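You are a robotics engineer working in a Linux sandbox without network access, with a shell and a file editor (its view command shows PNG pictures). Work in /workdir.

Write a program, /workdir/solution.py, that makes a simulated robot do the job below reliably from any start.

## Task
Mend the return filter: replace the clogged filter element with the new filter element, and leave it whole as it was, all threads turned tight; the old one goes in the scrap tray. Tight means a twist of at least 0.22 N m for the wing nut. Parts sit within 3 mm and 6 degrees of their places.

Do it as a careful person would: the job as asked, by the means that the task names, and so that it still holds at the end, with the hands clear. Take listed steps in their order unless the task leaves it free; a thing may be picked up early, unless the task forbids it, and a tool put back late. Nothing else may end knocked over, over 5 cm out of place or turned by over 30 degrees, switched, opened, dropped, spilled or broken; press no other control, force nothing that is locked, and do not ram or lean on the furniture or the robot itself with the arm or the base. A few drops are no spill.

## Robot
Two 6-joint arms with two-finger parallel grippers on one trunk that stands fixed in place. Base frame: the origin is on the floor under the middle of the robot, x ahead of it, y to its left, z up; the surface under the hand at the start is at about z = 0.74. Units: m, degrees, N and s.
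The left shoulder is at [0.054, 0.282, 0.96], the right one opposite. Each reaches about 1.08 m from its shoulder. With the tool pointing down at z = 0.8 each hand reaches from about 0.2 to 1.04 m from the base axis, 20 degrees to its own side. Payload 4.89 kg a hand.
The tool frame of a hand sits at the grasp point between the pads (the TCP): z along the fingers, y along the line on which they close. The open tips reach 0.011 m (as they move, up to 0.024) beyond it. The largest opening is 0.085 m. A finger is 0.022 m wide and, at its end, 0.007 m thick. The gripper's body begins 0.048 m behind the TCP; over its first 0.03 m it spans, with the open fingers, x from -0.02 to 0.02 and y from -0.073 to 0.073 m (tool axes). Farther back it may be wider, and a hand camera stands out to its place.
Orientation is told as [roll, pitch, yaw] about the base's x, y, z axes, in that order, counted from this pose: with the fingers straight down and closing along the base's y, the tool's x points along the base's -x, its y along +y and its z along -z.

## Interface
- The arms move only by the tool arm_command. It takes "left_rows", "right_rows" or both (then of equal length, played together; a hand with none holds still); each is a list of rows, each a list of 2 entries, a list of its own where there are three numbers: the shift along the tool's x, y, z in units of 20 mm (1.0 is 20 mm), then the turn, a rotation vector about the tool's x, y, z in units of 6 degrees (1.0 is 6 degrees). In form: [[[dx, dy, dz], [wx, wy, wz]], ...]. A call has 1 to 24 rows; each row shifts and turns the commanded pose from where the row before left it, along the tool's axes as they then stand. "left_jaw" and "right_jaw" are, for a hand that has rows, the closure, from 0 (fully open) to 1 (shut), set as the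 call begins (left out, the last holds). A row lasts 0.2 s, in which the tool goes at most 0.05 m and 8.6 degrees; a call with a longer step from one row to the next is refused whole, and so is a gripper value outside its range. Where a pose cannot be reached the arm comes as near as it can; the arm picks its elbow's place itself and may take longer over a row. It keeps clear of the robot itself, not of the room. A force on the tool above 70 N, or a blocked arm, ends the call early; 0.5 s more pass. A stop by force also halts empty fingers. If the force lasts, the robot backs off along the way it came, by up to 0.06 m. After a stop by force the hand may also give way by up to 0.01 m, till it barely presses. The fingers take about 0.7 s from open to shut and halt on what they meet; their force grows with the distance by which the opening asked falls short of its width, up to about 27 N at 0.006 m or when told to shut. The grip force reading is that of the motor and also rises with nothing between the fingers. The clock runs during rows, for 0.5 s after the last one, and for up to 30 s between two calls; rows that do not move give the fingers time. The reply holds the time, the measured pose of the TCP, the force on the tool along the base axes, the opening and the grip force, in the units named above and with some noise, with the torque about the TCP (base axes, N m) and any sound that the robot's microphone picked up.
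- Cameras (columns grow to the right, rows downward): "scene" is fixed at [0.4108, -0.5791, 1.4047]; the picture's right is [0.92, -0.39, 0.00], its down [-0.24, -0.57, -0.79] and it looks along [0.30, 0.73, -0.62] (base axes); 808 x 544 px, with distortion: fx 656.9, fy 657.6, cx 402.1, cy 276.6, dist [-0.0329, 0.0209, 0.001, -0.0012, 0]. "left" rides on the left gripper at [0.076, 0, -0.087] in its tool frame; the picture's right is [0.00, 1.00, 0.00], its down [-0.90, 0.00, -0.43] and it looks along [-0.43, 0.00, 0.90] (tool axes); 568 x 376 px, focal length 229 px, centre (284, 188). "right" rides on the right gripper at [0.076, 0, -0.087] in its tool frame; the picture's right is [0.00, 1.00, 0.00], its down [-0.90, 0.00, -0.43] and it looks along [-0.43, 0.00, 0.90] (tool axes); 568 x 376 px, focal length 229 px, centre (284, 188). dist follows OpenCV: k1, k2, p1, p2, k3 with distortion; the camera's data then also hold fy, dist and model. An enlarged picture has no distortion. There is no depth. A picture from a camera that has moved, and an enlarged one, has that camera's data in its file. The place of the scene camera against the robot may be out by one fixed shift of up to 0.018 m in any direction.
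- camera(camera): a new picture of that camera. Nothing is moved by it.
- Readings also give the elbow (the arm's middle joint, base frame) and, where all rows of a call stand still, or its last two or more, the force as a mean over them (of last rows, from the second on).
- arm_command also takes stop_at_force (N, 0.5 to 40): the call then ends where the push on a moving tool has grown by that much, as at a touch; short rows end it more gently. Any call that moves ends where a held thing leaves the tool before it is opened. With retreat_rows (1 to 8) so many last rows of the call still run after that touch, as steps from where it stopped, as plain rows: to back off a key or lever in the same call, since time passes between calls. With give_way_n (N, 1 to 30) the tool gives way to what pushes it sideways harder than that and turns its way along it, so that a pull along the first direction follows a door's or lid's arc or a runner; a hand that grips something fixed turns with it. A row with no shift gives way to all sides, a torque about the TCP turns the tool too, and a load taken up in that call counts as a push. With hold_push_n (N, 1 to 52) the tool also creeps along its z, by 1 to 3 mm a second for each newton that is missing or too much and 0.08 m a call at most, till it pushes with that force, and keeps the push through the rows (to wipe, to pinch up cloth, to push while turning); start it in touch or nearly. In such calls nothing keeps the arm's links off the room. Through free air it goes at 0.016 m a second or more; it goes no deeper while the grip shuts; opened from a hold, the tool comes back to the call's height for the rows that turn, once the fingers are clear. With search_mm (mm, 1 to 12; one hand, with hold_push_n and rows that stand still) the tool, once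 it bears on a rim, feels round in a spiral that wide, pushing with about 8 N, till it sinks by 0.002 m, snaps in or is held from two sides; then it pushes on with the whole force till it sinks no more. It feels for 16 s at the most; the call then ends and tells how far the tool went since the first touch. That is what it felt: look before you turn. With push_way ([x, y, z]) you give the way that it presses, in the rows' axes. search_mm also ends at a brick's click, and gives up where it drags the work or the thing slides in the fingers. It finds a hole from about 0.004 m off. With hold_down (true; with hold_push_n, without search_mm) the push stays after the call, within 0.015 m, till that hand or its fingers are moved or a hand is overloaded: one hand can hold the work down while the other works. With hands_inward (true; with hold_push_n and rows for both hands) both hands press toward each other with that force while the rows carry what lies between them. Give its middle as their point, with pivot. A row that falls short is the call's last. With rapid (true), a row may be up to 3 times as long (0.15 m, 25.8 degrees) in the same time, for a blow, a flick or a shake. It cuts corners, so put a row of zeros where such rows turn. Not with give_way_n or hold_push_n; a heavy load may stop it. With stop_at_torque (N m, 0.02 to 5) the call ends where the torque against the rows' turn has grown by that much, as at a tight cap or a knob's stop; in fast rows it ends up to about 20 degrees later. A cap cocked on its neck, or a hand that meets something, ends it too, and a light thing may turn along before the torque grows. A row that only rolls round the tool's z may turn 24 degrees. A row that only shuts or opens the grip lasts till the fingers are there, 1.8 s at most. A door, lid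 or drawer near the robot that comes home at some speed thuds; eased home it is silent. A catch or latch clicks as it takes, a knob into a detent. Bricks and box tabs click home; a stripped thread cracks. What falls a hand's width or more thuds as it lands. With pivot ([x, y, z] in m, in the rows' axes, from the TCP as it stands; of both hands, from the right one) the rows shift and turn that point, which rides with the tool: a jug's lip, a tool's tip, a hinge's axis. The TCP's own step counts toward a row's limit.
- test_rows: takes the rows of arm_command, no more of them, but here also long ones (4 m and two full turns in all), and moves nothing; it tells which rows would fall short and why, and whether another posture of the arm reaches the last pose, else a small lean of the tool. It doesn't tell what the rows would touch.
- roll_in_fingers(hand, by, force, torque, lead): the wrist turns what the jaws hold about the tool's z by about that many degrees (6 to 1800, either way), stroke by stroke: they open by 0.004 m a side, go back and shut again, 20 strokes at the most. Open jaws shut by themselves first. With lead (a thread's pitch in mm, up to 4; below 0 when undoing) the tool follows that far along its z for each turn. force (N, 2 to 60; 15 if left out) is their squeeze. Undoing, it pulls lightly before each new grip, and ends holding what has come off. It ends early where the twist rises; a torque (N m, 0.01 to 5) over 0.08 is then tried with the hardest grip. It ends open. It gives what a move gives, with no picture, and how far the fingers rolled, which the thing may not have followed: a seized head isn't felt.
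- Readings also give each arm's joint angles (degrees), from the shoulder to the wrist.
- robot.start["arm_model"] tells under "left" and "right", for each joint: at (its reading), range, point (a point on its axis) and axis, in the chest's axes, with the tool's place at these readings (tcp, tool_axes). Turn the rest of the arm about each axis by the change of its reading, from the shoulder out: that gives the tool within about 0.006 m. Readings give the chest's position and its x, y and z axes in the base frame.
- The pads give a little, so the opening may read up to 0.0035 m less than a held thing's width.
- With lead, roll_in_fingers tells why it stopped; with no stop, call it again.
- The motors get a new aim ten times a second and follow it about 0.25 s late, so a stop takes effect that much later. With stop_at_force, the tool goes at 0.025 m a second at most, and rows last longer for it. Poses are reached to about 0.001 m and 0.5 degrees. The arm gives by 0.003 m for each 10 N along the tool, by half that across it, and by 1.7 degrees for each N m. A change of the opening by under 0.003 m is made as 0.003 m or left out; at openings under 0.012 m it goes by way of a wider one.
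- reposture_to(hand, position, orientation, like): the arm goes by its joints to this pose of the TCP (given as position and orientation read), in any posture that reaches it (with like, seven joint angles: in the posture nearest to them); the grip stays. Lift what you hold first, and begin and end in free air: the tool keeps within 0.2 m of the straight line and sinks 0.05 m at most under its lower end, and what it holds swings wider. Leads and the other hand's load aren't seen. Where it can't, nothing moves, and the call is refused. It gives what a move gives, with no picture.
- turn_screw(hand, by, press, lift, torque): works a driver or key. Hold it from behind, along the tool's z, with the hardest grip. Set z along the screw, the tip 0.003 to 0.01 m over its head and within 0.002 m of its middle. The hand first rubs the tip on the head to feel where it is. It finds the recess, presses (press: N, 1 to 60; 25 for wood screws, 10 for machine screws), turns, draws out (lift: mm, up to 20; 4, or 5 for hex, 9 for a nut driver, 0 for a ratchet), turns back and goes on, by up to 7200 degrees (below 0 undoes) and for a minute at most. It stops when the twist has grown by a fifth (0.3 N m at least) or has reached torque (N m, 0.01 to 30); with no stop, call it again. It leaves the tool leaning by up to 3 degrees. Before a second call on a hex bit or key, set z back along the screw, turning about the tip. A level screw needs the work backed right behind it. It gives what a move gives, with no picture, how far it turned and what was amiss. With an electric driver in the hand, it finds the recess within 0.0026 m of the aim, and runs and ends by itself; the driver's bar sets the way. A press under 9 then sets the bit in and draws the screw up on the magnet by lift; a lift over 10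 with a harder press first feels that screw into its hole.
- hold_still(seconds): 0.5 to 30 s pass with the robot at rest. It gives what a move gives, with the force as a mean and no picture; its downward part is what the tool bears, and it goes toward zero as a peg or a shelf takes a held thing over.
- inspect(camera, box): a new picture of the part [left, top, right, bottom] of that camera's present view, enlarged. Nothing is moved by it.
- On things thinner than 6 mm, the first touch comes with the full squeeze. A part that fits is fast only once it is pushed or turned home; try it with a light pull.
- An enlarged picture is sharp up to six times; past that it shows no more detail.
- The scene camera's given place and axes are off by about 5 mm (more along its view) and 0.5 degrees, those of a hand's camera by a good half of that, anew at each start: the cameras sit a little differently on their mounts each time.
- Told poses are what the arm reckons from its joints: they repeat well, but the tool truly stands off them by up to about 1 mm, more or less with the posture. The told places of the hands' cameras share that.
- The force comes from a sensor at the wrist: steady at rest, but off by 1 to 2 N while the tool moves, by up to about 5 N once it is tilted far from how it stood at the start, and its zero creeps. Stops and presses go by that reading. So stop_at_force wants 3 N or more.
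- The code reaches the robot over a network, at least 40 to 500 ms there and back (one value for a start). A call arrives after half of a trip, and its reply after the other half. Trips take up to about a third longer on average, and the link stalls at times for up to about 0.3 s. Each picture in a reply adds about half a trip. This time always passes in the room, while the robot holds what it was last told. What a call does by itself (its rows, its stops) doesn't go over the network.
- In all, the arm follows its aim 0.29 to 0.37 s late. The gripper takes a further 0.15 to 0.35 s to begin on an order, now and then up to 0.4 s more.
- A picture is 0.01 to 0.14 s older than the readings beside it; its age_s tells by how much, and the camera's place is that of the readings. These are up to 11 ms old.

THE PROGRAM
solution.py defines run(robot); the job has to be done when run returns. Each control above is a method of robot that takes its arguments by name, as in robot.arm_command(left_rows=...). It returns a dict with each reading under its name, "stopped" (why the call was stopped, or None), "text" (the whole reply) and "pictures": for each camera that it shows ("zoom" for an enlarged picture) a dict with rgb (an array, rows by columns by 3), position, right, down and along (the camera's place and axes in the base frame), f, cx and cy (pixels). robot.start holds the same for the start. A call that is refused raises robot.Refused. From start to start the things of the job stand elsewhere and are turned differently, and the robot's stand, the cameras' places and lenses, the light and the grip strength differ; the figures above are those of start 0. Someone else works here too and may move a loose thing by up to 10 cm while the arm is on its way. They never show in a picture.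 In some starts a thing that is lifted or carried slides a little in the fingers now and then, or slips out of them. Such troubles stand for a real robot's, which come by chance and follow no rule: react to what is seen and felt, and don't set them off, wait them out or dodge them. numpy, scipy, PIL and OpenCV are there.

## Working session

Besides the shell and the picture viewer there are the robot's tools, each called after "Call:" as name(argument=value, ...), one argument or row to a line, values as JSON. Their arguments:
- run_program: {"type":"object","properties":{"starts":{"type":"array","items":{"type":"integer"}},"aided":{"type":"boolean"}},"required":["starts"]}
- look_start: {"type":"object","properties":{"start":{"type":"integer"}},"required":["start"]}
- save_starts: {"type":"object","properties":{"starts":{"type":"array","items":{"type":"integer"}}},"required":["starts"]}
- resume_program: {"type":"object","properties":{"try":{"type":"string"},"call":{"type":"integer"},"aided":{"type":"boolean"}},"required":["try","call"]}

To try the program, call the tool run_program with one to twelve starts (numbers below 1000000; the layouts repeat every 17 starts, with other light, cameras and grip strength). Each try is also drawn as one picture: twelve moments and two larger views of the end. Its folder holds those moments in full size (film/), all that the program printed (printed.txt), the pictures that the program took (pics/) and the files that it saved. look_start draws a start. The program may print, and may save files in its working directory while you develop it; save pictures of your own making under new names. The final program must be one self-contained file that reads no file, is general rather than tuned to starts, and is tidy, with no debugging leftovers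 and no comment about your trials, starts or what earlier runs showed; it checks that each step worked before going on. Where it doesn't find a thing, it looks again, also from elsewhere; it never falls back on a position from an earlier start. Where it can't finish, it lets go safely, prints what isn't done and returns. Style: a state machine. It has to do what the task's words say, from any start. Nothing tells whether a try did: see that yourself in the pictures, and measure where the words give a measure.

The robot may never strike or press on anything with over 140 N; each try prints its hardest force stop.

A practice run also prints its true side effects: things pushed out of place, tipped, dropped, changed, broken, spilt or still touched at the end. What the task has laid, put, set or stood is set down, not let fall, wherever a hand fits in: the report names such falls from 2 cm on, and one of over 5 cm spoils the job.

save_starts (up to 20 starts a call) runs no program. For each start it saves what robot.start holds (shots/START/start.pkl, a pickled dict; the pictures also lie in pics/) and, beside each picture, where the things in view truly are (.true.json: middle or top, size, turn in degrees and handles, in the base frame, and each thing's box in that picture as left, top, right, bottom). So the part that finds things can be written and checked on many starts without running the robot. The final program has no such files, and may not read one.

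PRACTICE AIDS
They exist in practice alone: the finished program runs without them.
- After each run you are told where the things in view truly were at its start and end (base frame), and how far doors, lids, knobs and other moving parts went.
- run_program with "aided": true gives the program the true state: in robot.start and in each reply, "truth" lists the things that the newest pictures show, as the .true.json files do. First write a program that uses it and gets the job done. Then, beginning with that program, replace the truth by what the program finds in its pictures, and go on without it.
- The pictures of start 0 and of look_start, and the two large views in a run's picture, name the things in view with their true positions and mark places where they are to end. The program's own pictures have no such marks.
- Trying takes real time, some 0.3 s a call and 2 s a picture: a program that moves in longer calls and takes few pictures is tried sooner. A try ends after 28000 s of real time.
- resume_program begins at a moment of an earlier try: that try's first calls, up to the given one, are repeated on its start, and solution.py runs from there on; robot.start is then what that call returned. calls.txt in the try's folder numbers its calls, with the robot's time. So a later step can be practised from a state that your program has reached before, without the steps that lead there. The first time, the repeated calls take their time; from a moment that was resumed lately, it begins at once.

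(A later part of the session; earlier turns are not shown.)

```bash
cd /workdir; sed -n 420,920p dev/core.py
```

```text
            miss = true.place + sight - at_level(values[6:], level)
            sight /= np.linalg.norm(sight)
            yield miss - (miss @ sight) * sight, miss @ sight

    def weighted(values):
        terms = [np.append(across / 0.00015, along / 0.0005) for across, along in misses(values)]
        return np.concatenate(terms + [values[:3] / 0.005, values[3:6] / math.radians(0.25)])

    start = np.append(np.zeros(6), sightings[0][1][:2])
    values = optimize.least_squares(weighted, start, x_scale=1e-3).x
    worst = max(np.linalg.norm(across) for across, _ in misses(values))
    return values[:6], at_level(values[6:], level), worst


# ---------------------------------------------------------------- moving

FULL_OPENING = 0.085
CAMERA = np.array([0.0763, 0.0, -0.0865])   # in the tool's frame
STILL = [[0, 0, 0], [0, 0, 0]]
ACROSS = 0.27                               # how far a hand may go to the other one's side


def tool_axes(yaw, lean=0.0):
    """The tool pointing down, then leaned about its closing line with the camera upmost."""
    return turned(UP, yaw) @ np.diag([-1.0, 1.0, -1.0]) @ turned((0, 1, 0), lean)


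def turn_between(axes, other):
    return Rotation.from_matrix(axes.T @ other).as_rotvec(degrees=True)


def finger_length(opening):
    """How far the fingertips stand beyond the TCP at an opening."""
    return math.sqrt(0.0575 ** 2 - (opening / 2 - 0.0055) ** 2) - 0.033


def reach_at(z):
    """How far from its base an arm can hold the tool upright at this height."""
    return math.hypot(math.sqrt(0.817 ** 2 - (z - 0.718) ** 2) + 0.1, 0.127) - 0.002


class Hand:
    """One arm with its gripper and camera."""

    def __init__(self, robot, side):
        self.robot, self.side = robot, side
        self.base = np.array(robot.start["arm_model"][side]["point"][0][:2])
        self.outward = np.sign(self.base[1])
        self.note(robot.start)
        self.aim = self.position              # where the arm would stand but for its play
        self.yaw, self.lean = self.read("orientation")[2], 0.0
        self.load = None                      # the loose part in the fingers
        self.held = None                      # that part's foot, in the tool's frame
        self.sighted = None                   # where its face showed then, in the tool's frame
        picture = robot.start["pictures"][side]
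        self.lens = self.axes.T @ camera_axes(picture)
        self.bias = picture["position"] - self.position - self.axes @ CAMERA
        self.mount, self.calibrated = np.zeros(6), False
        self.first_view = self.view(picture)

    def note(self, reply):
        self.reply = reply
        self.position = self.read("position")
        turn = Rotation.from_euler("xyz", self.read("orientation"), degrees=True)
        self.axes = turn.as_matrix() @ tool_axes(0)

    def read(self, name):
        return np.array(self.reply[f"{self.side}_{name}"], float)

    @property
    def hold(self):
        """From the TCP to the load's foot."""
        return self.axes @ self.held

    def spare_reach(self, point):
        return min(reach_at(point[2]) - apart(point, self.base), ACROSS + self.outward * point[1])

    def within_reach(self, point):
        point = point - (0, self.outward * min(0.0, ACROSS + self.outward * point[1]), 0)
        short = min(0.0, self.spare_reach(point))
        return point + short * at_level(point[:2] - self.base, 0) / apart(point, self.base)

    def nearest_yaw(self, yaw):
        """That yaw, give or take whole turns, as nearly as the wrist can roll to it here."""
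        middle = self.yaw - self.outward * self.read("joint angles")[-1]
        return middle + np.clip((yaw - middle + 180) % 360 - 180, -168, 168)

    def aim_here(self):
        """Take the measured pose for the aim, as the arm does after a stop."""
        self.aim = self.position
        if np.linalg.norm(turn_between(tool_axes(self.yaw, self.lean), self.axes)) > 0.6:
            self.yaw += (heading(self.axes[:, 1]) - self.yaw + 90) % 360 - 180
            self.lean = math.degrees(math.asin(self.axes[2, 0])) if self.lean else 0.0

    def command(self, rows, jaw=None, **stops):
        """Play rows. True if one of the stops ended them."""
        orders = {f"{self.side}_rows": rows}
        if jaw is not None:
            orders[f"{self.side}_jaw"] = jaw
        self.note(self.robot.arm_command(**orders, **stops))
        stopped = self.reply["stopped"]
        if stopped:
            self.aim_here()
        if self.load and not self.holds(self.load):
            raise Setback(f"the {self.load.name} slipped out")
        if stopped and (not stops or "blocked" in stopped):
            raise Setback(f"the {self.side} arm was {stopped}")
        return bool(stopped)

    def move(self, target, yaw=None, lean=None, step=0.035, turn_step=22.5, **stops):
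        """Go straight to a point, keeping within reach. True if a stop ended the move."""
        start = np.append(self.aim, (self.yaw, self.lean))
        end = np.append(target, (self.yaw if yaw is None else yaw,
                                 self.lean if lean is None else lean))
        length, turn = np.linalg.norm((end - start)[:3]), np.linalg.norm((end - start)[3:])
        count = math.ceil(max(1, length / step, turn / turn_step))
        if length / count > 0.0015 or start[4] or end[4]:   # only a mere roll may be quicker
            count = max(count, math.ceil(turn / 8))
        poses = np.linspace(start, end, 1 + count)
        path = [self.aim] + [self.within_reach(pose[:3]) for pose in poses[1:]]
        tools = [tool_axes(*pose[3:]) for pose in poses]
        askew = turn_between(self.axes, tools[0])
        if turn or length < 0.02 or stops or np.linalg.norm(askew) < 0.4:
            askew = np.zeros(3)
        rows = [[(tools[i].T @ (path[i + 1] - path[i]) / 0.02).tolist(),
                 ((turn_between(tools[i], tools[i + 1]) + askew / count) / 6).tolist()]
                for i in range(count)]
        for first in range(0, count, 24):
            last = min(first + 24, count)
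            self.aim, (self.yaw, self.lean) = path[last], poses[last, 3:]
            if self.command(rows[first:last], **stops):
                return True
        miss = self.position - self.aim
        self.aim = self.aim + min(1.0, 0.25 + 2 * length + 1e5 * miss @ miss) * miss
        return False

    def settle(self, target):
        """Go to a point nearby, and correct for the arm's play."""
        for _ in range(5):
            self.aim = self.position
            self.move(target)
            if apart(self.position, target) < 0.0004:
                return

    def lift(self, height, **options):
        return self.move(self.aim + height * UP, **options)

    def lower_to_touch(self, z, step):
        """Go straight down to a level at most. True if something stopped the tool."""
        touched = math.inf
        while self.lift(z - self.aim[2], step=step, stop_at_force=4):
            if self.position[2] < z + 0.0062 or touched - self.position[2] < 0.001:
                return True
            touched = self.position[2]
        return False

    def open(self, opening):
        self.load = None
        self.command([STILL], jaw=max(0.0, 1 - opening / FULL_OPENING))

    def close(self):
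        self.command([STILL], jaw=1.0)

    def holds(self, part):
        return self.read("opening") > part.width / 2 - 0.002

    def feel(self):
        """The mean force on the tool and the torque about the upright, at rest."""
        self.command([STILL] * 4)
        return self.read("ft_force"), self.read("ft_torque")[2]

    def view(self, picture):
        """A picture as a view. It also tells the tool's pose afresh."""
        picture = dict(picture, position=picture["position"] - self.bias)
        self.axes = camera_axes(picture) @ self.lens.T
        self.position = picture["position"] - self.axes @ CAMERA
        return View(picture, self.mount)

    def picture(self):
        return self.view(self.robot.camera(camera=self.side)["pictures"][self.side])

    def outlook(self):
        """The view that the camera has now, without a new picture."""
        right, down, along = (self.axes @ self.lens).T
        return View(dict(self.first_view.picture, right=right, down=down, along=along,
                         position=self.position + self.axes @ CAMERA), self.mount)

    def zoom(self, point, radius):
        """An enlarged view of what lies within a radius of a point."""
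        pixels = self.outlook().pixels(point + radius * circle(16))
        frame = np.array(self.first_view.picture["rgb"].shape[1::-1])
        size = frame * np.clip((np.ptp(pixels, axis=0) / frame).max(), 1 / 6, 1)
        corner = np.clip((pixels.min(axis=0) + pixels.max(axis=0) - size) / 2, 0, frame - size)
        box = [int(value) for value in np.append(corner, corner + size)]
        return self.view(self.robot.inspect(camera=self.side, box=box)["pictures"]["zoom"])

    def see(self, rings, face, span, drops=None):
        """Look for a face near where it is expected: the view and the best fit."""
        if drops is None:
            drops = (0.0,) if self.calibrated else UNSURE_DEPTH
        slack = span + 0.4 * np.ptp(drops) + 0.002
        view = self.zoom(face - np.mean(drops) * UP, ring_size(rings) + slack)
        return view, fit_rings(view, rings, face, span, drops)


# ---------------------------------------------------------------- the job

class State(Enum):
    SURVEY = auto()
    ALIGN = auto()
    UNDO = auto()
    STRIP = auto()
    SCRAP = auto()
    BUILD = auto()
    TIGHTEN = auto()
    CHECK = auto()
    RECOVER = auto()
    SEARCH = auto()
    RESCUE = auto()
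    DONE = auto()


# A way to take a fallen part: its shape as it sits in the fingers, where it rests, the tool's
# turn, and whether it is then to be tipped up.
Grip = namedtuple("Grip", "shape foot yaw lean tips_up")
MOST_SETBACKS, MOST_SEARCHES = 20, 6
SURVEY_POINTS = ((0.72, 0.22), (0.55, 0.25), (0.78, 0.4), (0.78, 0.15), (0.6, 0.5))
VANTAGES = ((0.07, 0, 0), (-0.07, 0, 0.1), (0, 0.14, 0.06), (0, -0.14, 0.06), (-0.2, 0, 0.1))
# From where a part went missing: the places to look from, and the patches to look into.
LOOKOUTS = ((-0.17, 0, 0), (0, 0.25, 0), (0, -0.25, 0), (-0.17, 0.3, 0), (-0.17, -0.3, 0),
            (0.15, 0, 0), (0, 0.55, 0), (0, -0.55, 0), (0.04, 0.04, 0))
PATCH = 0.05
PATCHES = np.vstack([np.zeros(3), math.sqrt(3) * PATCH * circle(6)])
# The gripper as level discs: each one's middle in the tool's frame, and its radius.
GRIPPER = ((0, 0.05, -0.02, 0.02), (0, -0.05, -0.02, 0.02), (0, 0.055, -0.045, 0.025),
           (0, -0.055, -0.045, 0.025), (0, 0, -0.07, 0.045), (0.076, 0, -0.06, 0.035))
# Where a bore is tried on the stud, in the tool's plane, in millimetres from where it should go.
TRIES = ((0, 0), (0, 0), (1.3, 0), (-1.3, 0), (0, 1.3), (0, -1.3), (2.5, 0), (-2.5, 0))


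class Job:
    """The state machine, and what it knows about where the parts are."""

    def __init__(self, robot):
        self.robot = robot
        self.hands = [Hand(robot, "left"), Hand(robot, "right")]
        self.main = None                  # the hand that works on the filter
        self.busy = None                  # the hand that is out over the table
        self.stud = None                  # its tip
        self.stud_fresh = False           # whether it was seen since it was last touched
        self.tray = None
        self.spots = None                 # where parts may be laid out
        self.stack = [OLD] + OVER_ELEMENT  # what is on the stud, from the bottom up
        self.loose = {}                   # the foot of each part off the stud, as last known
        self.missing = None               # a loose part whose place is in doubt
        self.fallen = None                # its pose, if it was found in a bad one
        self.searches = 0                 # how often it was found since it was last gripped
        self.scrapped = self.tight = False

    def run(self):
        steps = {State.SURVEY: self.survey, State.ALIGN: self.align, State.UNDO: self.undo,
                 State.STRIP: self.strip, State.SCRAP: self.scrap, State.BUILD: self.build,
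                 State.TIGHTEN: self.tighten, State.CHECK: self.check,
                 State.RECOVER: self.recover, State.SEARCH: self.search,
                 State.RESCUE: self.rescue}
        state, setbacks = State.SURVEY, 0
        while state is not State.DONE:
            try:
                setbacks += state in (State.RECOVER, State.RESCUE)
                if setbacks > MOST_SETBACKS:
                    raise Impasse("too much has gone wrong")
                state = steps[state]() or self.next_state()
            except (Setback, self.robot.Refused) as setback:
                print(f"{state.name}: {setback}")
                if isinstance(setback, Impasse):
                    self.give_up()
                    return
                state = State.RECOVER
        print("The filter is mended, and the clogged element is in the scrap tray.")

    def next_state(self):
        if self.main is None:
            return State.SURVEY
        if not self.main.calibrated:
            return State.ALIGN
        if self.missing:
            return State.SEARCH
        if OLD in self.stack:
            return State.UNDO if NUT in self.stack else State.STRIP
        if not self.scrapped:
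            return State.SCRAP
        if NUT not in self.stack:
            return State.BUILD
        return State.CHECK if self.tight else State.TIGHTEN

    # ------------------------------------------------------------ states

    def survey(self):
        """Find the filter, the new element, the tray and room on the table."""
        views = [hand.first_view for hand in self.hands]
        middle = np.array([0.75, 0.0])
        filters, elements, trays = [], [], []
        for x, y in SURVEY_POINTS:
            for hand in self.hands:
                self.busy = hand
                hand.move(np.array([x, y * hand.outward, 1.1]), yaw=0)
                view = hand.picture()
                views.append(view)
                filters += self.scan(hand, view, FILTER_RINGS, at_level(middle, STUD_TIP))
                elements += self.scan(hand, view, NEW.rings, at_level(middle, TABLE + NEW.face))
                tray = find_tray(view, middle, 0.55)
                if tray is not None:
                    trays.append((apart(tray, view.place), tray))
            if filters and elements and trays:
                break
        else:
            raise Setback("the filter, the new element or the tray is not to be seen")
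        self.stud = at_level(max(filters, key=lambda fit: fit.score).centre, STUD_TIP)
        self.loose[NEW] = at_level(max(elements, key=lambda fit: fit.score).centre, TABLE)
        self.tray = min(trays, key=lambda entry: entry[0])[1]
        self.spots = open_spots(views)
        self.main = max(self.hands, key=lambda hand: hand.spare_reach(self.stud))
        self.busy = self.other(self.main)

    def align(self):
        """Learn how the main hand's camera sits, and with that where the stud is."""
        self.stud = self.calibrate(self.use(self.main), FILTER_RINGS, self.stud)
        self.stud_fresh = True

    def undo(self):
        """Run the wing nut off by half turns, and lay it out."""
        hand = self.use(self.main)
        spot = self.choose_spot(hand, NUT, 90, self.stud)
        foot = self.come_to_nut(hand)
        for _ in range(20):
            self.grip_nut(hand, foot, -50)
            foot = self.turn_nut(hand, foot, max(90.0, hand.yaw + 45))
            if foot[2] > TABLE + NUT.seat + THREAD - 0.0012 and not self.nut_on_thread(hand):
                self.lift_off(hand, hand.position - (NUT.grip + finger_length(NUT.width)) * UP)
                hand.lift(0, yaw=90)
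                self.set_down(hand, spot)
                return
        raise Setback("the wing nut doesn't come off")

    def strip(self):
        """Take the top part off the stud, and lay it out unless it is the old element."""
        hand, part = self.use(self.main), self.stack[-1]
        self.rise(hand)
        hand.open(part.width + 0.02)
        if part is OLD:
            self.find_tray(hand)
        else:
            spot = self.choose_spot(hand, part, 0, self.stud)
        self.find_stud(hand)
        foot = at_level(self.stud, TABLE + part.seat)
        _, fit = hand.see(part.rings, foot + part.face * UP, 0.003)
        if fit.score > GOOD_FIT and part is not SPRING:
            foot = at_level(fit.centre, foot[2])
        self.grasp(hand, part, foot)
        self.lift_off(hand, foot)
        if part is not OLD:
            self.set_down(hand, spot)

    def scrap(self):
        """Stand the old element in the tray."""
        hand = self.main
        if hand.spare_reach(self.tray + 0.1 * UP) < 0.015:
            hand = max(self.hands, key=lambda hand: hand.spare_reach(self.tray))
        self.fetch(hand, OLD)
        for _ in range(3):
            self.carry(hand, self.tray)
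            tray = find_tray(hand.picture(), self.tray, 0.2)
            if tray is None or apart(tray, self.tray) < 0.02:
                break
            self.tray = tray
        self.set_down(hand, self.tray)
        self.find_tray(hand)
        self.locate(hand, OLD)
        self.missing, self.scrapped = None, apart(self.loose[OLD], self.tray) < 0.045
        if not self.scrapped:
            raise Setback("the old element isn't in the tray")

    def build(self):
        """Put the next part on the stud."""
        hand, part = self.main, ([NEW] + OVER_ELEMENT)[len(self.stack)]
        if not self.stud_fresh:
            self.find_stud(self.use(hand))
        self.fetch(hand, part)
        self.carry(hand, self.stud)
        if part is NUT:
            self.start_nut(hand)
            return
        self.thread(hand, TABLE + part.seat)
        hand.open(part.width + 0.02)
        self.stack.append(part)
        self.find_stud(hand)

    def tighten(self):
        """Run the wing nut down by half turns, and pull it tight."""
        hand = self.use(self.main)
        foot = self.come_to_nut(hand)
        _, idle = hand.feel()
        for _ in range(22):
            self.grip_nut(hand, foot, 50)
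            nearly = foot[2] < TABLE + NUT.seat + 0.002
            end = min(-90.0, hand.yaw - 45)
            foot = self.turn_nut(hand, foot, end, turn_step=10 if nearly else 22.5,
                                 stop_at_torque=0.12)
            if hand.reply["stopped"] or hand.read("ft_torque")[2] - idle > 0.12:
                self.tight = self.pull_tight(hand, idle)
                if self.tight:
                    hand.open(NUT.girth + 0.013)
                    return
        raise Setback("the wing nut doesn't get tight")

    def check(self):
        """See that the filter stands as it did and the old element is in the tray."""
        hand = self.use(self.main)
        self.travel(hand, self.stud)
        _, fit = hand.see(FILTER_RINGS, self.stud, 0.004)
        if fit.score < GOOD_FIT:
            self.tight = False
            raise Setback("the filter doesn't look as it did")
        self.retire(hand)
        return State.DONE

    def recover(self):
        """Get the hand empty and clear. What it held is to be looked for."""
        hand = self.busy
        hand.note(self.robot.hold_still(seconds=2))
        hand.aim_here()
        part, self.stud_fresh = hand.load, False
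        if part:
            self.missing = PARTS[part.name]
            self.loose[self.missing] = at_level(hand.position, TABLE)
        if part and hand.holds(part):
            if hand.lean:
                self.rise(hand)
            self.set_down(hand, self.choose_spot(hand, part, hand.yaw, hand.position))
        else:
            hand.open(part.width + 0.02 if part else max(0.055, hand.read("opening") + 0.015))
            self.rise(hand)

    def search(self):
        """Find the missing part, and see whether it stands free and upright."""
        part = self.missing
        last = self.loose[part]
        for lookout in (last, self.stud, *(last + LOOKOUTS)):
            pose = self.look_round(part, lookout)
            if pose:
                break
        else:
            raise Impasse(f"the {part.name} is nowhere to be seen")
        self.loose[part] = at_level(pose.middle, TABLE)
        self.searches += 1
        if self.searches > MOST_SEARCHES:
            raise Impasse(f"the {part.name} can't be gripped where it is")
        over_seat = pose.middle[2] - part.height / 2 - TABLE - part.seat
        if apart(pose.middle, self.stud) < 0.003 and (part is NUT or abs(over_seat) < 0.008):
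            del self.loose[part]
            self.stack.append(part)
            self.missing = None
            return None if part is NUT else State.STRIP
        free = self.top_near(part, pose.middle, part.girth / 2) == TABLE
        if pose.axis[2] < 0.5 or not free or self.searches > 1:
            self.fallen = pose
            return State.RESCUE
        self.missing = None
        return None

    def rescue(self):
        """Take the fallen part to a free spot, and there turn its top up by a quarter turn."""
        part, middle = self.missing, self.fallen.middle
        hand = self.use(self.hand_for(middle, self.main))
        if hand.spare_reach(middle) < -0.015:
            raise Impasse(f"the {part.name} is out of reach")
        grips = sorted(self.rescue_grips(hand, part, self.fallen),
                       key=lambda grip: self.crowding(0.003, *grip[:4]))
        grip = grips[3 * (self.searches - 1) % len(grips)]
        self.grope(hand, grip)
        if grip.tips_up:
            self.tip_up(hand, 90 - 0.55 * math.degrees(math.atan2(part.width, part.height)))
        else:
            crosswise = 20 * self.crowding(0.02, grip.shape, self.spots, grip.yaw + 90)
            self.set_down(hand, self.choose_spot(hand, grip.shape, grip.yaw, grip.foot,
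                                                 extra_cost=crosswise))

    def give_up(self):
        """Set down what is held, get the hands clear and say what is left to do."""
        for hand in self.hands:
            try:
                if hand.load:
                    hand.load = None
                    hand.lower_to_touch(TABLE + 0.02, 0.003)
                hand.open(min(FULL_OPENING, max(0.055, hand.read("opening") + 0.015)))
                self.retire(hand)
            except (Setback, self.robot.Refused) as setback:
                print(f"The {hand.side} hand could not be got clear: {setback}")
        if not self.scrapped:
            print("Not done: the clogged filter element isn't in the scrap tray.")
        for part in [NEW] + OVER_ELEMENT:
```

```bash
cd /workdir; sed -n 920,1500p dev/core.py
```

```text
        for part in [NEW] + OVER_ELEMENT:
            if part not in self.stack:
                print(f"Not done: the {part.name} isn't in its place.")
        if not self.tight:
            print("Not done: the wing nut hasn't been tightened.")

    # ------------------------------------------------------------ getting about

    def other(self, hand):
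        return self.hands[1 - self.hands.index(hand)]

    def hand_for(self, point, wanted):
        """The wanted hand, unless the other one reaches a point on the table better."""
        other, point = self.other(wanted), at_level(point, TABLE + 0.07)
        return wanted if wanted.spare_reach(point) > min(0.01, other.spare_reach(point)) else other

    def use(self, hand):
        if self.busy is not hand:
            self.retire(self.busy)
            self.busy = hand
        return hand

    def retire(self, hand):
        self.rise(hand)
        hand.move(np.array([0.5, 0.42 * hand.outward, 1.05]), yaw=0)

    @staticmethod
    def rise(hand):
        if hand.position[2] < TRAVEL - 0.003:
            hand.lift(TRAVEL - hand.aim[2])
        if hand.lean:
            hand.lift(0, lean=0)

    def travel(self, hand, point, yaw=None, higher=0.0):
        """Take the empty hand over a point."""
        self.rise(hand)
        hand.move(at_level(point, TRAVEL + higher), yaw)

    def things(self, but):
        """What stands on the table, as upright cylinders: x, y, radius and top."""
        things = [(self.stud, 0.004, STUD_TIP), (self.stud, 0.062, HEAD_TOP),
                  (self.stud, 0.087, TABLE + 0.012), (self.tray, 0.09, TRAY_RIM)]
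        feet = {part: at_level(self.stud, TABLE + part.seat) for part in self.stack}
        things += [(foot, part.girth / 2, foot[2] + part.height)
                   for part, foot in {**feet, **self.loose}.items() if part.name != but.name]
        return np.array([(*place[:2], radius, top) for place, radius, top in things])

    def top_near(self, part, point, radius):
        """The level of the highest thing, other than a part, within a radius of a point."""
        things = self.things(part)
        return things[apart(things, point) < things[:, 2] + radius, 3].max(initial=TABLE)

    def encounters(self, points, yaw, part, opening, lean=0.0):
        """The gripper and a part in it against the things about, for the TCP over each point.

        Returns the sideways gap of each piece to each thing, and the level of the part's
        foot at which that piece just clears that thing.
        """
        tips = finger_length(part.width)
        pieces = np.array([(0, 0, tips + part.grip, part.girth / 2), *GRIPPER,
                           *((0, side * (opening / 2 + 0.005), tips, 0.013) for side in (1, -1))])
        places = pieces[:, :3] @ tool_axes(yaw, lean).T
        things = self.things(part)
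        gaps = apart((points[..., None, :] + places)[..., None, :], things) - things[:, 2]
        return gaps - pieces[:, 3:], things[:, 3] - (places[:, 2:] - places[0, 2])

    def crowding(self, margin, part, feet, yaw, lean=0.0):
        """How far things come within a margin of the open gripper around a part."""
        gaps, levels = self.encounters(feet, yaw, part, part.width + 0.02, lean)
        low = feet[..., 2, None, None] < levels + 0.005
        return np.linalg.norm((low * np.maximum(0, margin - gaps)).max(axis=-1), axis=-1)

    def carry(self, hand, place):
        """Carry the load over a place by a short, low way that clears what stands between."""
        part, here = hand.load, hand.aim + hand.hold
        way = np.linspace(here, place, 2 + int(apart(here, place) / 0.004))
        gaps, levels = self.encounters(way, hand.yaw, part, part.width)
        way[:, 2] = np.where(gaps < 0.01, levels, TABLE + 0.008).max(axis=(1, 2))
        way[:, 2] += max(0.014, part.face - part.grip + 0.005)   # it may slide down that far
        if way[0, 2] > here[2] + 0.003:
            hand.lift(way[0, 2] - here[2], step=0.025)
        way[0, 2] = max(way[0, 2], here[2])
        while len(way) > 1:
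            slopes = (way[1:, 2] - way[0, 2]) / np.arange(1, len(way))
            way = way[1 + np.flatnonzero(slopes >= slopes.max() - 1e-9)[-1]:]
            hand.move(way[0] - hand.hold)

    # ------------------------------------------------------------ finding things

    def calibrate(self, hand, rings, face):
        """Look at a face from several sides to learn the camera's mount; returns its place."""
        sightings = []
        for yaw, higher in ((0, 0.07), (0, 0), (80, 0), (-80, 0)):
            self.travel(hand, face, higher=higher)
            hand.lift(0, yaw=yaw)
            view, fit = hand.see(rings, face, 0.014)
            if fit.score < GOOD_FIT:
                continue
            sightings.append((view, fit.centre))
            hand.mount, face, miss = solve_mount(sightings, face[2])
        if len(sightings) < 4 or miss > 0.0007:
            hand.mount = np.zeros(6)
            raise Setback(f"the {hand.side} camera's views don't agree")
        hand.calibrated = True
        return face

    @staticmethod
    def scan(hand, view, rings, around):
        """The first good fit, if any, from close looks at the likely places in a view."""
        for place in likely_places(view, rings, around, 0.5):
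            _, fit = hand.see(rings, place, 0.012)
            if fit.score > GOOD_FIT:
                return [fit]
        return []

    def locate(self, hand, part):
        """See a loose part near where it was last. It counts as missing from here on."""
        self.missing = part
        face = self.loose[part] + part.face * UP
        self.travel(hand, face + (0.07, 0, 0), yaw=0)
        _, fit = hand.see(part.rings, face, 0.014)
        if fit.score < GOOD_FIT:
            raise Setback(f"the {part.name} isn't where it was")
        self.loose[part] = at_level(fit.centre, self.loose[part][2])

    def camera_over(self, hand, point):
        self.rise(self.use(hand))
        hand.lift(LOOKOUT - hand.aim[2])
        hand.move(np.array([max(0.45, point[0] + CAMERA[0]), point[1], LOOKOUT]), yaw=0)

    def look_round(self, part, lookout):
        """The pose of a part, if it shows with a camera high over a point."""
        hand = self.main
        self.camera_over(hand, lookout)
        view = hand.picture()
        places = sorted(odd_places(view, self.spots, self.things(part)),
                        key=lambda place: apart(place, lookout))
        poses = [self.see_pose(hand, part, view.on_level(place, TABLE + part.height / 2), PATCH)
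                 for place in places[:6]]
        if all(pose.score < SURE_POSE for pose in poses):
            poses += [self.see_pose(hand, part, place, PATCH) for place in lookout + PATCHES]
        tried = []
        for pose in sorted(poses, key=lambda pose: -pose.score)[:3]:
            if pose.score > LIKELY_POSE and all(apart(pose.middle, spot) > 0.01 for spot in tried):
                tried.append(pose.middle)
                pose = self.look_closely(part, pose.middle, view)
                if pose.score > GOOD_POSE:
                    return pose
        return None

    def look_closely(self, part, middle, seen_in):
        """The pose of a part from right above it, and then from low down and aslant."""
        hand = self.hand_for(middle, self.main)
        self.camera_over(hand, middle)
        pose = self.see_pose(hand, part, middle, 0.012, seen_in)
        if pose.score < LIKELY_POSE:
            return pose
        above = hand.outlook()
        hand.move(at_level(pose.middle, LOOKOUT),
                  np.clip(heading(self.stud - pose.middle + (0.03, 0, 0)), -90, 90))
        hand.lift(TRAVEL - LOOKOUT)
        span = max(0.0025 if hand.calibrated else 0.007, part.height / 12)
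        return self.see_pose(hand, part, pose.middle, span, above)

    def see_pose(self, hand, part, middle, span, seen_in=None):
        """Look for a part in any posture: over a place, or on an earlier line of sight."""
        top = self.top_near(part, middle, span + part.girth / 2)
        levels = np.array([TABLE, top + 0.001]) + part.height / 2
        track = np.array([seen_in.on_level(middle, z) if seen_in else at_level(middle, z)
                          for z in levels])
        view = hand.zoom(*pose_window(hand.outlook(), part, track, span))
        taken = [(*self.stud[:2], 0.036, HEAD_TOP - 0.012), (*self.stud[:2], 0.055, TABLE + 0.005)]
        taken += [(*foot[:2], other.width / 2 - 0.004, math.inf)
                  for other, foot in self.loose.items() if other is not part]
        return fit_pose(view, part, track, span, np.array(taken))

    def find_stud(self, hand):
        self.travel(hand, self.stud, yaw=None if apart(hand.position, self.stud) < 0.01 else 0)
        for span in (0.003, 0.012):
            _, fit = hand.see(STUD_RINGS, self.stud, span)
            if fit.score > GOOD_FIT:
                self.stud, self.stud_fresh = fit.centre, True
                return
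        raise Setback("the stud is not to be seen")

    def find_tray(self, hand):
        """Get over the tray, looking again until it is where it was last seen."""
        for x, y, higher in VANTAGES:
            for _ in range(3):
                self.travel(hand, self.tray + (x, y, 0), yaw=0, higher=higher)
                tray = find_tray(hand.picture(), self.tray, 0.3)
                if tray is None:
                    break
                moved, self.tray = apart(tray, self.tray), tray
                if moved < 0.015:
                    return
        raise Setback("the scrap tray is not to be seen")

    # ------------------------------------------------------------ picking and placing

    def fetch(self, hand, part):
        """Get a loose part into this hand, by way of the other one if it is out of reach."""
        other = self.other(hand)
        for _ in range(5):
            if other.load is part:
                goal = self.tray if part is OLD else self.stud
                spot = self.choose_spot(other, part, other.yaw, (other.position + goal) / 2, hand)
                self.set_down(other, spot)
            if hand.load is not part:
                self.pick(self.use(self.hand_for(self.loose[part], hand)), part)
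                self.missing = None
            if hand.load is part:
                return
        raise Setback(f"the {part.name} can't be reached")

    def pick(self, hand, part):
        """Grip a part on the table, unless it turns out to lie beyond this hand's reach."""
        self.rise(hand)
        hand.open(part.width + 0.02)
        self.locate(hand, part)
        foot = self.loose[part]
        if not hand.calibrated:
            foot = self.calibrate(hand, part.rings, foot + part.face * UP) - part.face * UP
        if hand.spare_reach(foot + 0.05 * UP) < -0.003:
            return
        yaw = min(self.grip_yaws(hand, part, foot),
                  key=lambda yaw: self.crowding(0.012, part, foot, yaw))
        self.travel(hand, foot, yaw)
        hand.move(foot + (part.face + 0.045) * UP)
        _, fit = hand.see(part.rings, foot + part.face * UP, 0.006)
        if fit.score < GOOD_FIT:
            raise Setback(f"the {part.name} is no longer where it was")
        if part is not SPRING or apart(fit.centre, foot) > 0.003:
            foot = at_level(fit.centre, foot[2])
        self.grasp(hand, part, foot)
        del self.loose[part]
        self.take_load(hand, part, foot)

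    def grip_yaws(self, hand, part, foot):
        """The yaws at which a standing part can be gripped, the handiest first."""
        if part is not NUT:
            return sorted(range(-90, 91, 15), key=abs)
        wings = half_turn_near(self.wings(hand, foot), 40)
        return [yaw for yaw in (wings, wings - 180, wings + 180) if abs(yaw) < 135]

    def rescue_grips(self, hand, part, pose):
        """The ways to grip a fallen part, the handiest first."""
        middle, axis, _ = pose
        self.travel(hand, middle, yaw=0)
        if axis[2]:
            foot = middle - part.height / 2 * UP
            if part is HOUSING and apart(foot, self.stud) < 0.02:
                foot = at_level(self.stud, foot[2])
            yaws = self.grip_yaws(hand, part, foot) if hand.calibrated else [0]
            lean = 0
            if self.top_near(part, foot, 0.052) > foot[2] + part.grip + 0.09:
                # Close by the stack: lean away from it, and grip with the pads' inner halves.
                yaws, lean = yaws + [hand.nearest_yaw(yaw + 180) for yaw in yaws], -15
                away = apart(foot, self.stud)
                foot = foot + at_level(foot - self.stud, 0) * np.clip(0.075 - away, 0, 0.009) / away
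            return [Grip(part._replace(face=part.height), foot, yaw, lean, axis[2] < 0)
                    for yaw in yaws]
        lying = part._replace(girth=max(part.girth, part.height), face=part.width,
                              grip=max(0.001, part.width / 2 - 0.007))
        holds = ((axis, part.girth, True), (np.cross(UP, axis), part.height, False))
        return [Grip(lying._replace(width=width), at_level(middle + 0.005 * way, TABLE),
                     hand.nearest_yaw(heading(-way)), 0, tips_up)
                for line, width, tips_up in holds for way in (line, -line)
                if width < FULL_OPENING - 0.02]

    @staticmethod
    def grasp(hand, part, foot):
        """Bring the open fingers down around a part, and close them on it."""
        target = foot + (part.grip + finger_length(part.width)) * UP
        hand.move(target + (part.face - part.grip + 0.004) * UP)
        if hand.move(target, step=0.004, stop_at_force=6):
            raise Setback(f"something is in the way at the {part.name}")
        hand.close()
        if abs(hand.read("opening") - part.width) > 0.003:
            raise Setback(f"the fingers didn't close on the {part.name}")

    def grope(self, hand, grip):
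        """Grip a fallen part as low as what is around it allows."""
        part, foot, yaw, lean, _ = grip
        opening, fingers = 1.3 * part.width + 0.004, finger_length(part.width)
        hand.open(opening)
        self.travel(hand, foot, yaw)
        top = max(foot[2] + part.face, self.top_near(part, foot, 0.11))
        hand.move(at_level(foot, top + fingers + 0.01), lean=lean)
        if hand.lower_to_touch(max(TABLE, foot[2] - 0.006) + part.grip + fingers, 0.003):
            hand.lift(fingers - finger_length(opening) + 0.001)
        hand.close()
        if abs(hand.read("opening") - part.width) > 0.005:
            raise Setback(f"the fingers didn't close on the {part.name}")
        hand.load, self.searches = part, 0
        hand.held = hand.axes.T @ UP * min(-fingers, foot[2] - hand.position[2])
        hand.lift(0.012, step=0.004)

    def take_load(self, hand, part, foot):
        """Note how a gripped part sits in the fingers, while it still stands where it stood."""
        self.searches = 0
        _, fit = hand.see(part.rings, foot + part.face * UP, 0.003)
        face = fit.centre if fit.score > GOOD_FIT else foot + part.face * UP
        hand.load, hand.sighted = part, hand.axes.T @ (face - hand.position)
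        hand.held = hand.sighted + part.face * UP
        if part is SPRING:  # seen aslant, a coil doesn't show its true middle
            hand.held[:2] = hand.axes[:, 0] @ (foot - hand.position), 0

    def lift_off(self, hand, foot):
        """Ease the gripped top part off its seat."""
        self.take_load(hand, self.stack.pop(), foot)
        self.stud_fresh = False
        hand.lift(0.012, step=0.004)

    @staticmethod
    def check_hold(hand):
        """See that the load sits in the fingers as it did, or how far it has slid down."""
        part = hand.load
        slides = np.arange(-0.001, part.face - part.grip, 0.0001)
        size = ring_size(part.rings) + 0.5 * slides[-1] + 0.003
        middle = hand.sighted + slides.mean() * UP
        view = hand.zoom(hand.position + hand.axes @ middle, size)
        face = hand.position + hand.axes @ hand.sighted
        edges = Edges(Plan(view, face - slides.mean() * UP, size), 0.00025)
        points, ways = ring_outline(part.rings, view.place - face)
        scores = np.array([edges.score(face - slide * UP + points, ways) for slide in slides])
        best = np.argmax(scores + 0.1 * (slides < 0.001))
        if scores[best] < GOOD_FIT:
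            raise Setback(f"the {part.name} has shifted in the fingers")
        hand.held, hand.sighted = (point + slides[best] * UP for point in (hand.held, hand.sighted))

    def choose_spot(self, hand, part, yaw, near, taker=None, extra_cost=0.0):
        """A free spot for a part, near a point and well within the reach of who needs it."""
        cost = apart(self.spots, near) + extra_cost
        cost += 20 * self.crowding(0.02, part, self.spots, yaw)
        for other, foot in self.loose.items():
            gap = 0.11 if other in (OLD, NEW) else (part.girth + other.girth) / 2 + 0.03
            cost += 20 * np.maximum(0, gap - apart(self.spots, foot)) * (other.name != part.name)
        for user in {hand, taker or self.main}:
            cost += 5 * np.maximum(0, apart(self.spots, user.base) + 0.07 - reach_at(TRAVEL))
        for _ in range(min(6, len(cost))):
            spot = self.spots[cost.argmin()]
            if hand.load:
                return spot
            self.travel(hand, spot, yaw=0)
            plan = Plan(hand.picture(), spot, 0.06, 0.002)
            if bare_table(plan)[apart(plan.points, spot) < part.girth / 2 + 0.005].all():
                return spot
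            cost[apart(self.spots, spot) < 0.04] = math.inf
        raise Setback(f"there is no room for the {part.name}")

    def set_down(self, hand, spot):
        """Carry the load to a spot, lower it until it stands, and let go."""
        part = hand.load
        self.carry(hand, spot)
        slack = part.face - part.grip + 0.003
        level = spot[2] - hand.hold[2]
        if hand.position[2] > level + slack + 0.01:
            hand.lift(level + slack + 0.003 - hand.aim[2], step=0.02)
        hand.lower_to_touch(level - 0.005, 0.0018)
        if not -0.004 < hand.position[2] - level < slack:
            self.spots = self.spots[apart(self.spots, spot) > 0.04]
            raise Setback(f"the {part.name} didn't come to stand")
        self.let_go(hand, spot[2])

    def tip_up(self, hand, lean):
        """Lean the tool outward over a free spot, and set the load down on its lower end."""
        part, yaw = hand.load, 90 * hand.outward
        under_arm = self.spots[:, None] + [(x, y * hand.outward, 0) for x in (-0.045, 0.045)
                                           for y in np.arange(-0.03, 0.25, 0.04)]
        things = self.things(part)
        gaps = apart(under_arm[..., None, :], things) - things[:, 2]
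        unseen, _ = spatial.KDTree(self.spots).query(under_arm)
        cost = 20 * (unseen.max(axis=1) + np.maximum(0, 0.04 - gaps).max(axis=(1, 2)))
        cost += 100 * np.maximum(0, 0.09 - hand.outward * self.spots[:, 1])   # or the wrist dips
        spot = self.choose_spot(hand, part, yaw, hand.position, extra_cost=cost)
        self.carry(hand, spot)
        hand.lift(0.02, yaw=yaw)
        hand.lift(0, lean=lean)
        hand.lower_to_touch(TABLE + 0.005, 0.0018)
        self.let_go(hand, TABLE)

    def let_go(self, hand, level):
        part = hand.load
        self.loose[PARTS[part.name]] = at_level(hand.position + hand.hold, level)
        hand.open(part.width + 0.02)
        self.rise(hand)

    # ------------------------------------------------------------ work on the stud

    def thread(self, hand, seat):
        """Lower the load over the stud to its seat, trying round about where it catches."""
        part, self.stud_fresh = hand.load, False
        for x, y in TRIES:
            self.check_hold(hand)
            end = seat - hand.hold[2]
            bore = STUD_TIP - hand.hold[2] - (part.face - 0.003 if part is HOUSING else 0)
            if part is HOUSING and hand.position[2] > bore + 0.04:
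                hand.settle(self.stud - hand.hold - 0.016 * UP)   # its rim around the stud
                if hand.lower_to_touch(bore + 0.005, 0.003):
                    raise Setback("the housing doesn't go over the element")
            aside = hand.axes @ (x, y, 0) / 1000
            hand.settle(at_level(self.stud - hand.hold + aside, bore + 0.005))
            for level, step in ((bore - 0.007, 0.0015), (end + 0.008, 0.003),
                                (end - 0.004, 0.0015)):
                if level < hand.position[2] and hand.lower_to_touch(level, step):
                    break
            if abs(hand.position[2] - end) < 0.0025:
                return
            hand.lift(bore + 0.005 - hand.aim[2], step=0.01)
        raise Setback(f"the {part.name} doesn't go down on the stud")

    def wings(self, hand, foot):
        face = foot + NUT.face * UP
        angle = wing_angle(hand.zoom(face + 0.004 * UP, 0.028), face)
        if angle is None:
            raise Setback("the nut's wings are not to be seen")
        return angle

    def come_to_nut(self, hand):
        """Get the open hand over the nut on the stud; returns the nut's foot."""
        hand.open(NUT.girth + 0.013)
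        if apart(hand.position, self.stud) > 0.005:
            self.travel(hand, self.stud)
        drops = np.arange(-THREAD - 0.002, 0.0011, 0.001)
        _, fit = hand.see(NUT.rings, self.stud, 0.003, drops)
        if fit.score < GOOD_FIT:
            raise Setback("the wing nut is not to be seen on the stud")
        return at_level(self.stud, max(TABLE + NUT.seat, fit.centre[2] - NUT.face))

    def grip_nut(self, hand, foot, near_yaw):
        """Take the nut by its hub with the wings along the pads."""
        hand.open(NUT.girth + 0.013)
        yaw = half_turn_near(self.wings(hand, foot), near_yaw)
        target = foot + (NUT.grip + finger_length(NUT.width)) * UP
        if hand.position[2] > target[2] + 0.004:
            hand.move(target + 0.012 * UP)
            if hand.move(target, step=0.004, stop_at_force=6):
                raise Setback("something is in the way at the wing nut")
        hand.move(target, yaw)
        hand.close()
        if abs(hand.read("opening") - NUT.width) > 0.003:
            raise Setback("the fingers didn't close on the wing nut")

    @staticmethod
    def turn_nut(hand, foot, yaw, **options):
        """Turn the gripped nut to a yaw, following its thread; returns its foot then."""
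        before = hand.yaw
        lowest = TABLE + NUT.seat - foot[2]
        hand.lift(max(lowest, PITCH * (yaw - before) / 360), yaw=yaw, **options)
        return foot + max(lowest, PITCH * (hand.yaw - before) / 360) * UP

    @staticmethod
    def nut_on_thread(hand):
        """Whether the gripped nut resists a light pull. If so, the pull is taken back."""
        idle, _ = hand.feel()
        pulled = 0.0
        while pulled < 0.004:
            hand.lift(0.0011)
            pulled += 0.0011
            if hand.feel()[0][2] - idle[2] < -2.0:
                hand.lift(-pulled)
                return True
        return False

    def start_nut(self, hand):
        """Set the nut on the stud's tip and turn it until the thread holds it."""
        for _ in range(3):
            hand.lift(STUD_TIP + 0.014 - hand.hold[2] - hand.aim[2])
            hand.lift(0, yaw=120)
            self.thread(hand, TABLE + NUT.seat + THREAD)
            hand.lift(-0.0008)
            self.turn_nut(hand, hand.position + hand.hold, -120)
            hand.lift(0.0008)
            if self.nut_on_thread(hand):
                hand.open(NUT.girth + 0.013)
                self.stack.append(NUT)
                return
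        raise Setback("the wing nut doesn't take the thread")

    @staticmethod
    def pull_tight(hand, idle):
        """Turn the gripped nut on in small steps. True once it bears the wanted twist at rest."""
        last = max(-140.0, hand.yaw - 90)
        while (twist := hand.feel()[1] - idle) < TIGHT and hand.yaw > last:
            hand.lift(0, yaw=hand.yaw - np.clip(40 * (TIGHT - twist), 2.5, 12))
        return twist >= TIGHT


def run(robot):
    Job(robot).run()
```

```bash
cd /workdir; cp dev/core.py dev/core_021.py; cp dev/core.py solution.py; python3 -m py_compile solution.py && grep -n -i "truth\|open(\"\|open('\|debug\|trial" solution.py
```

```text
(no output)
```

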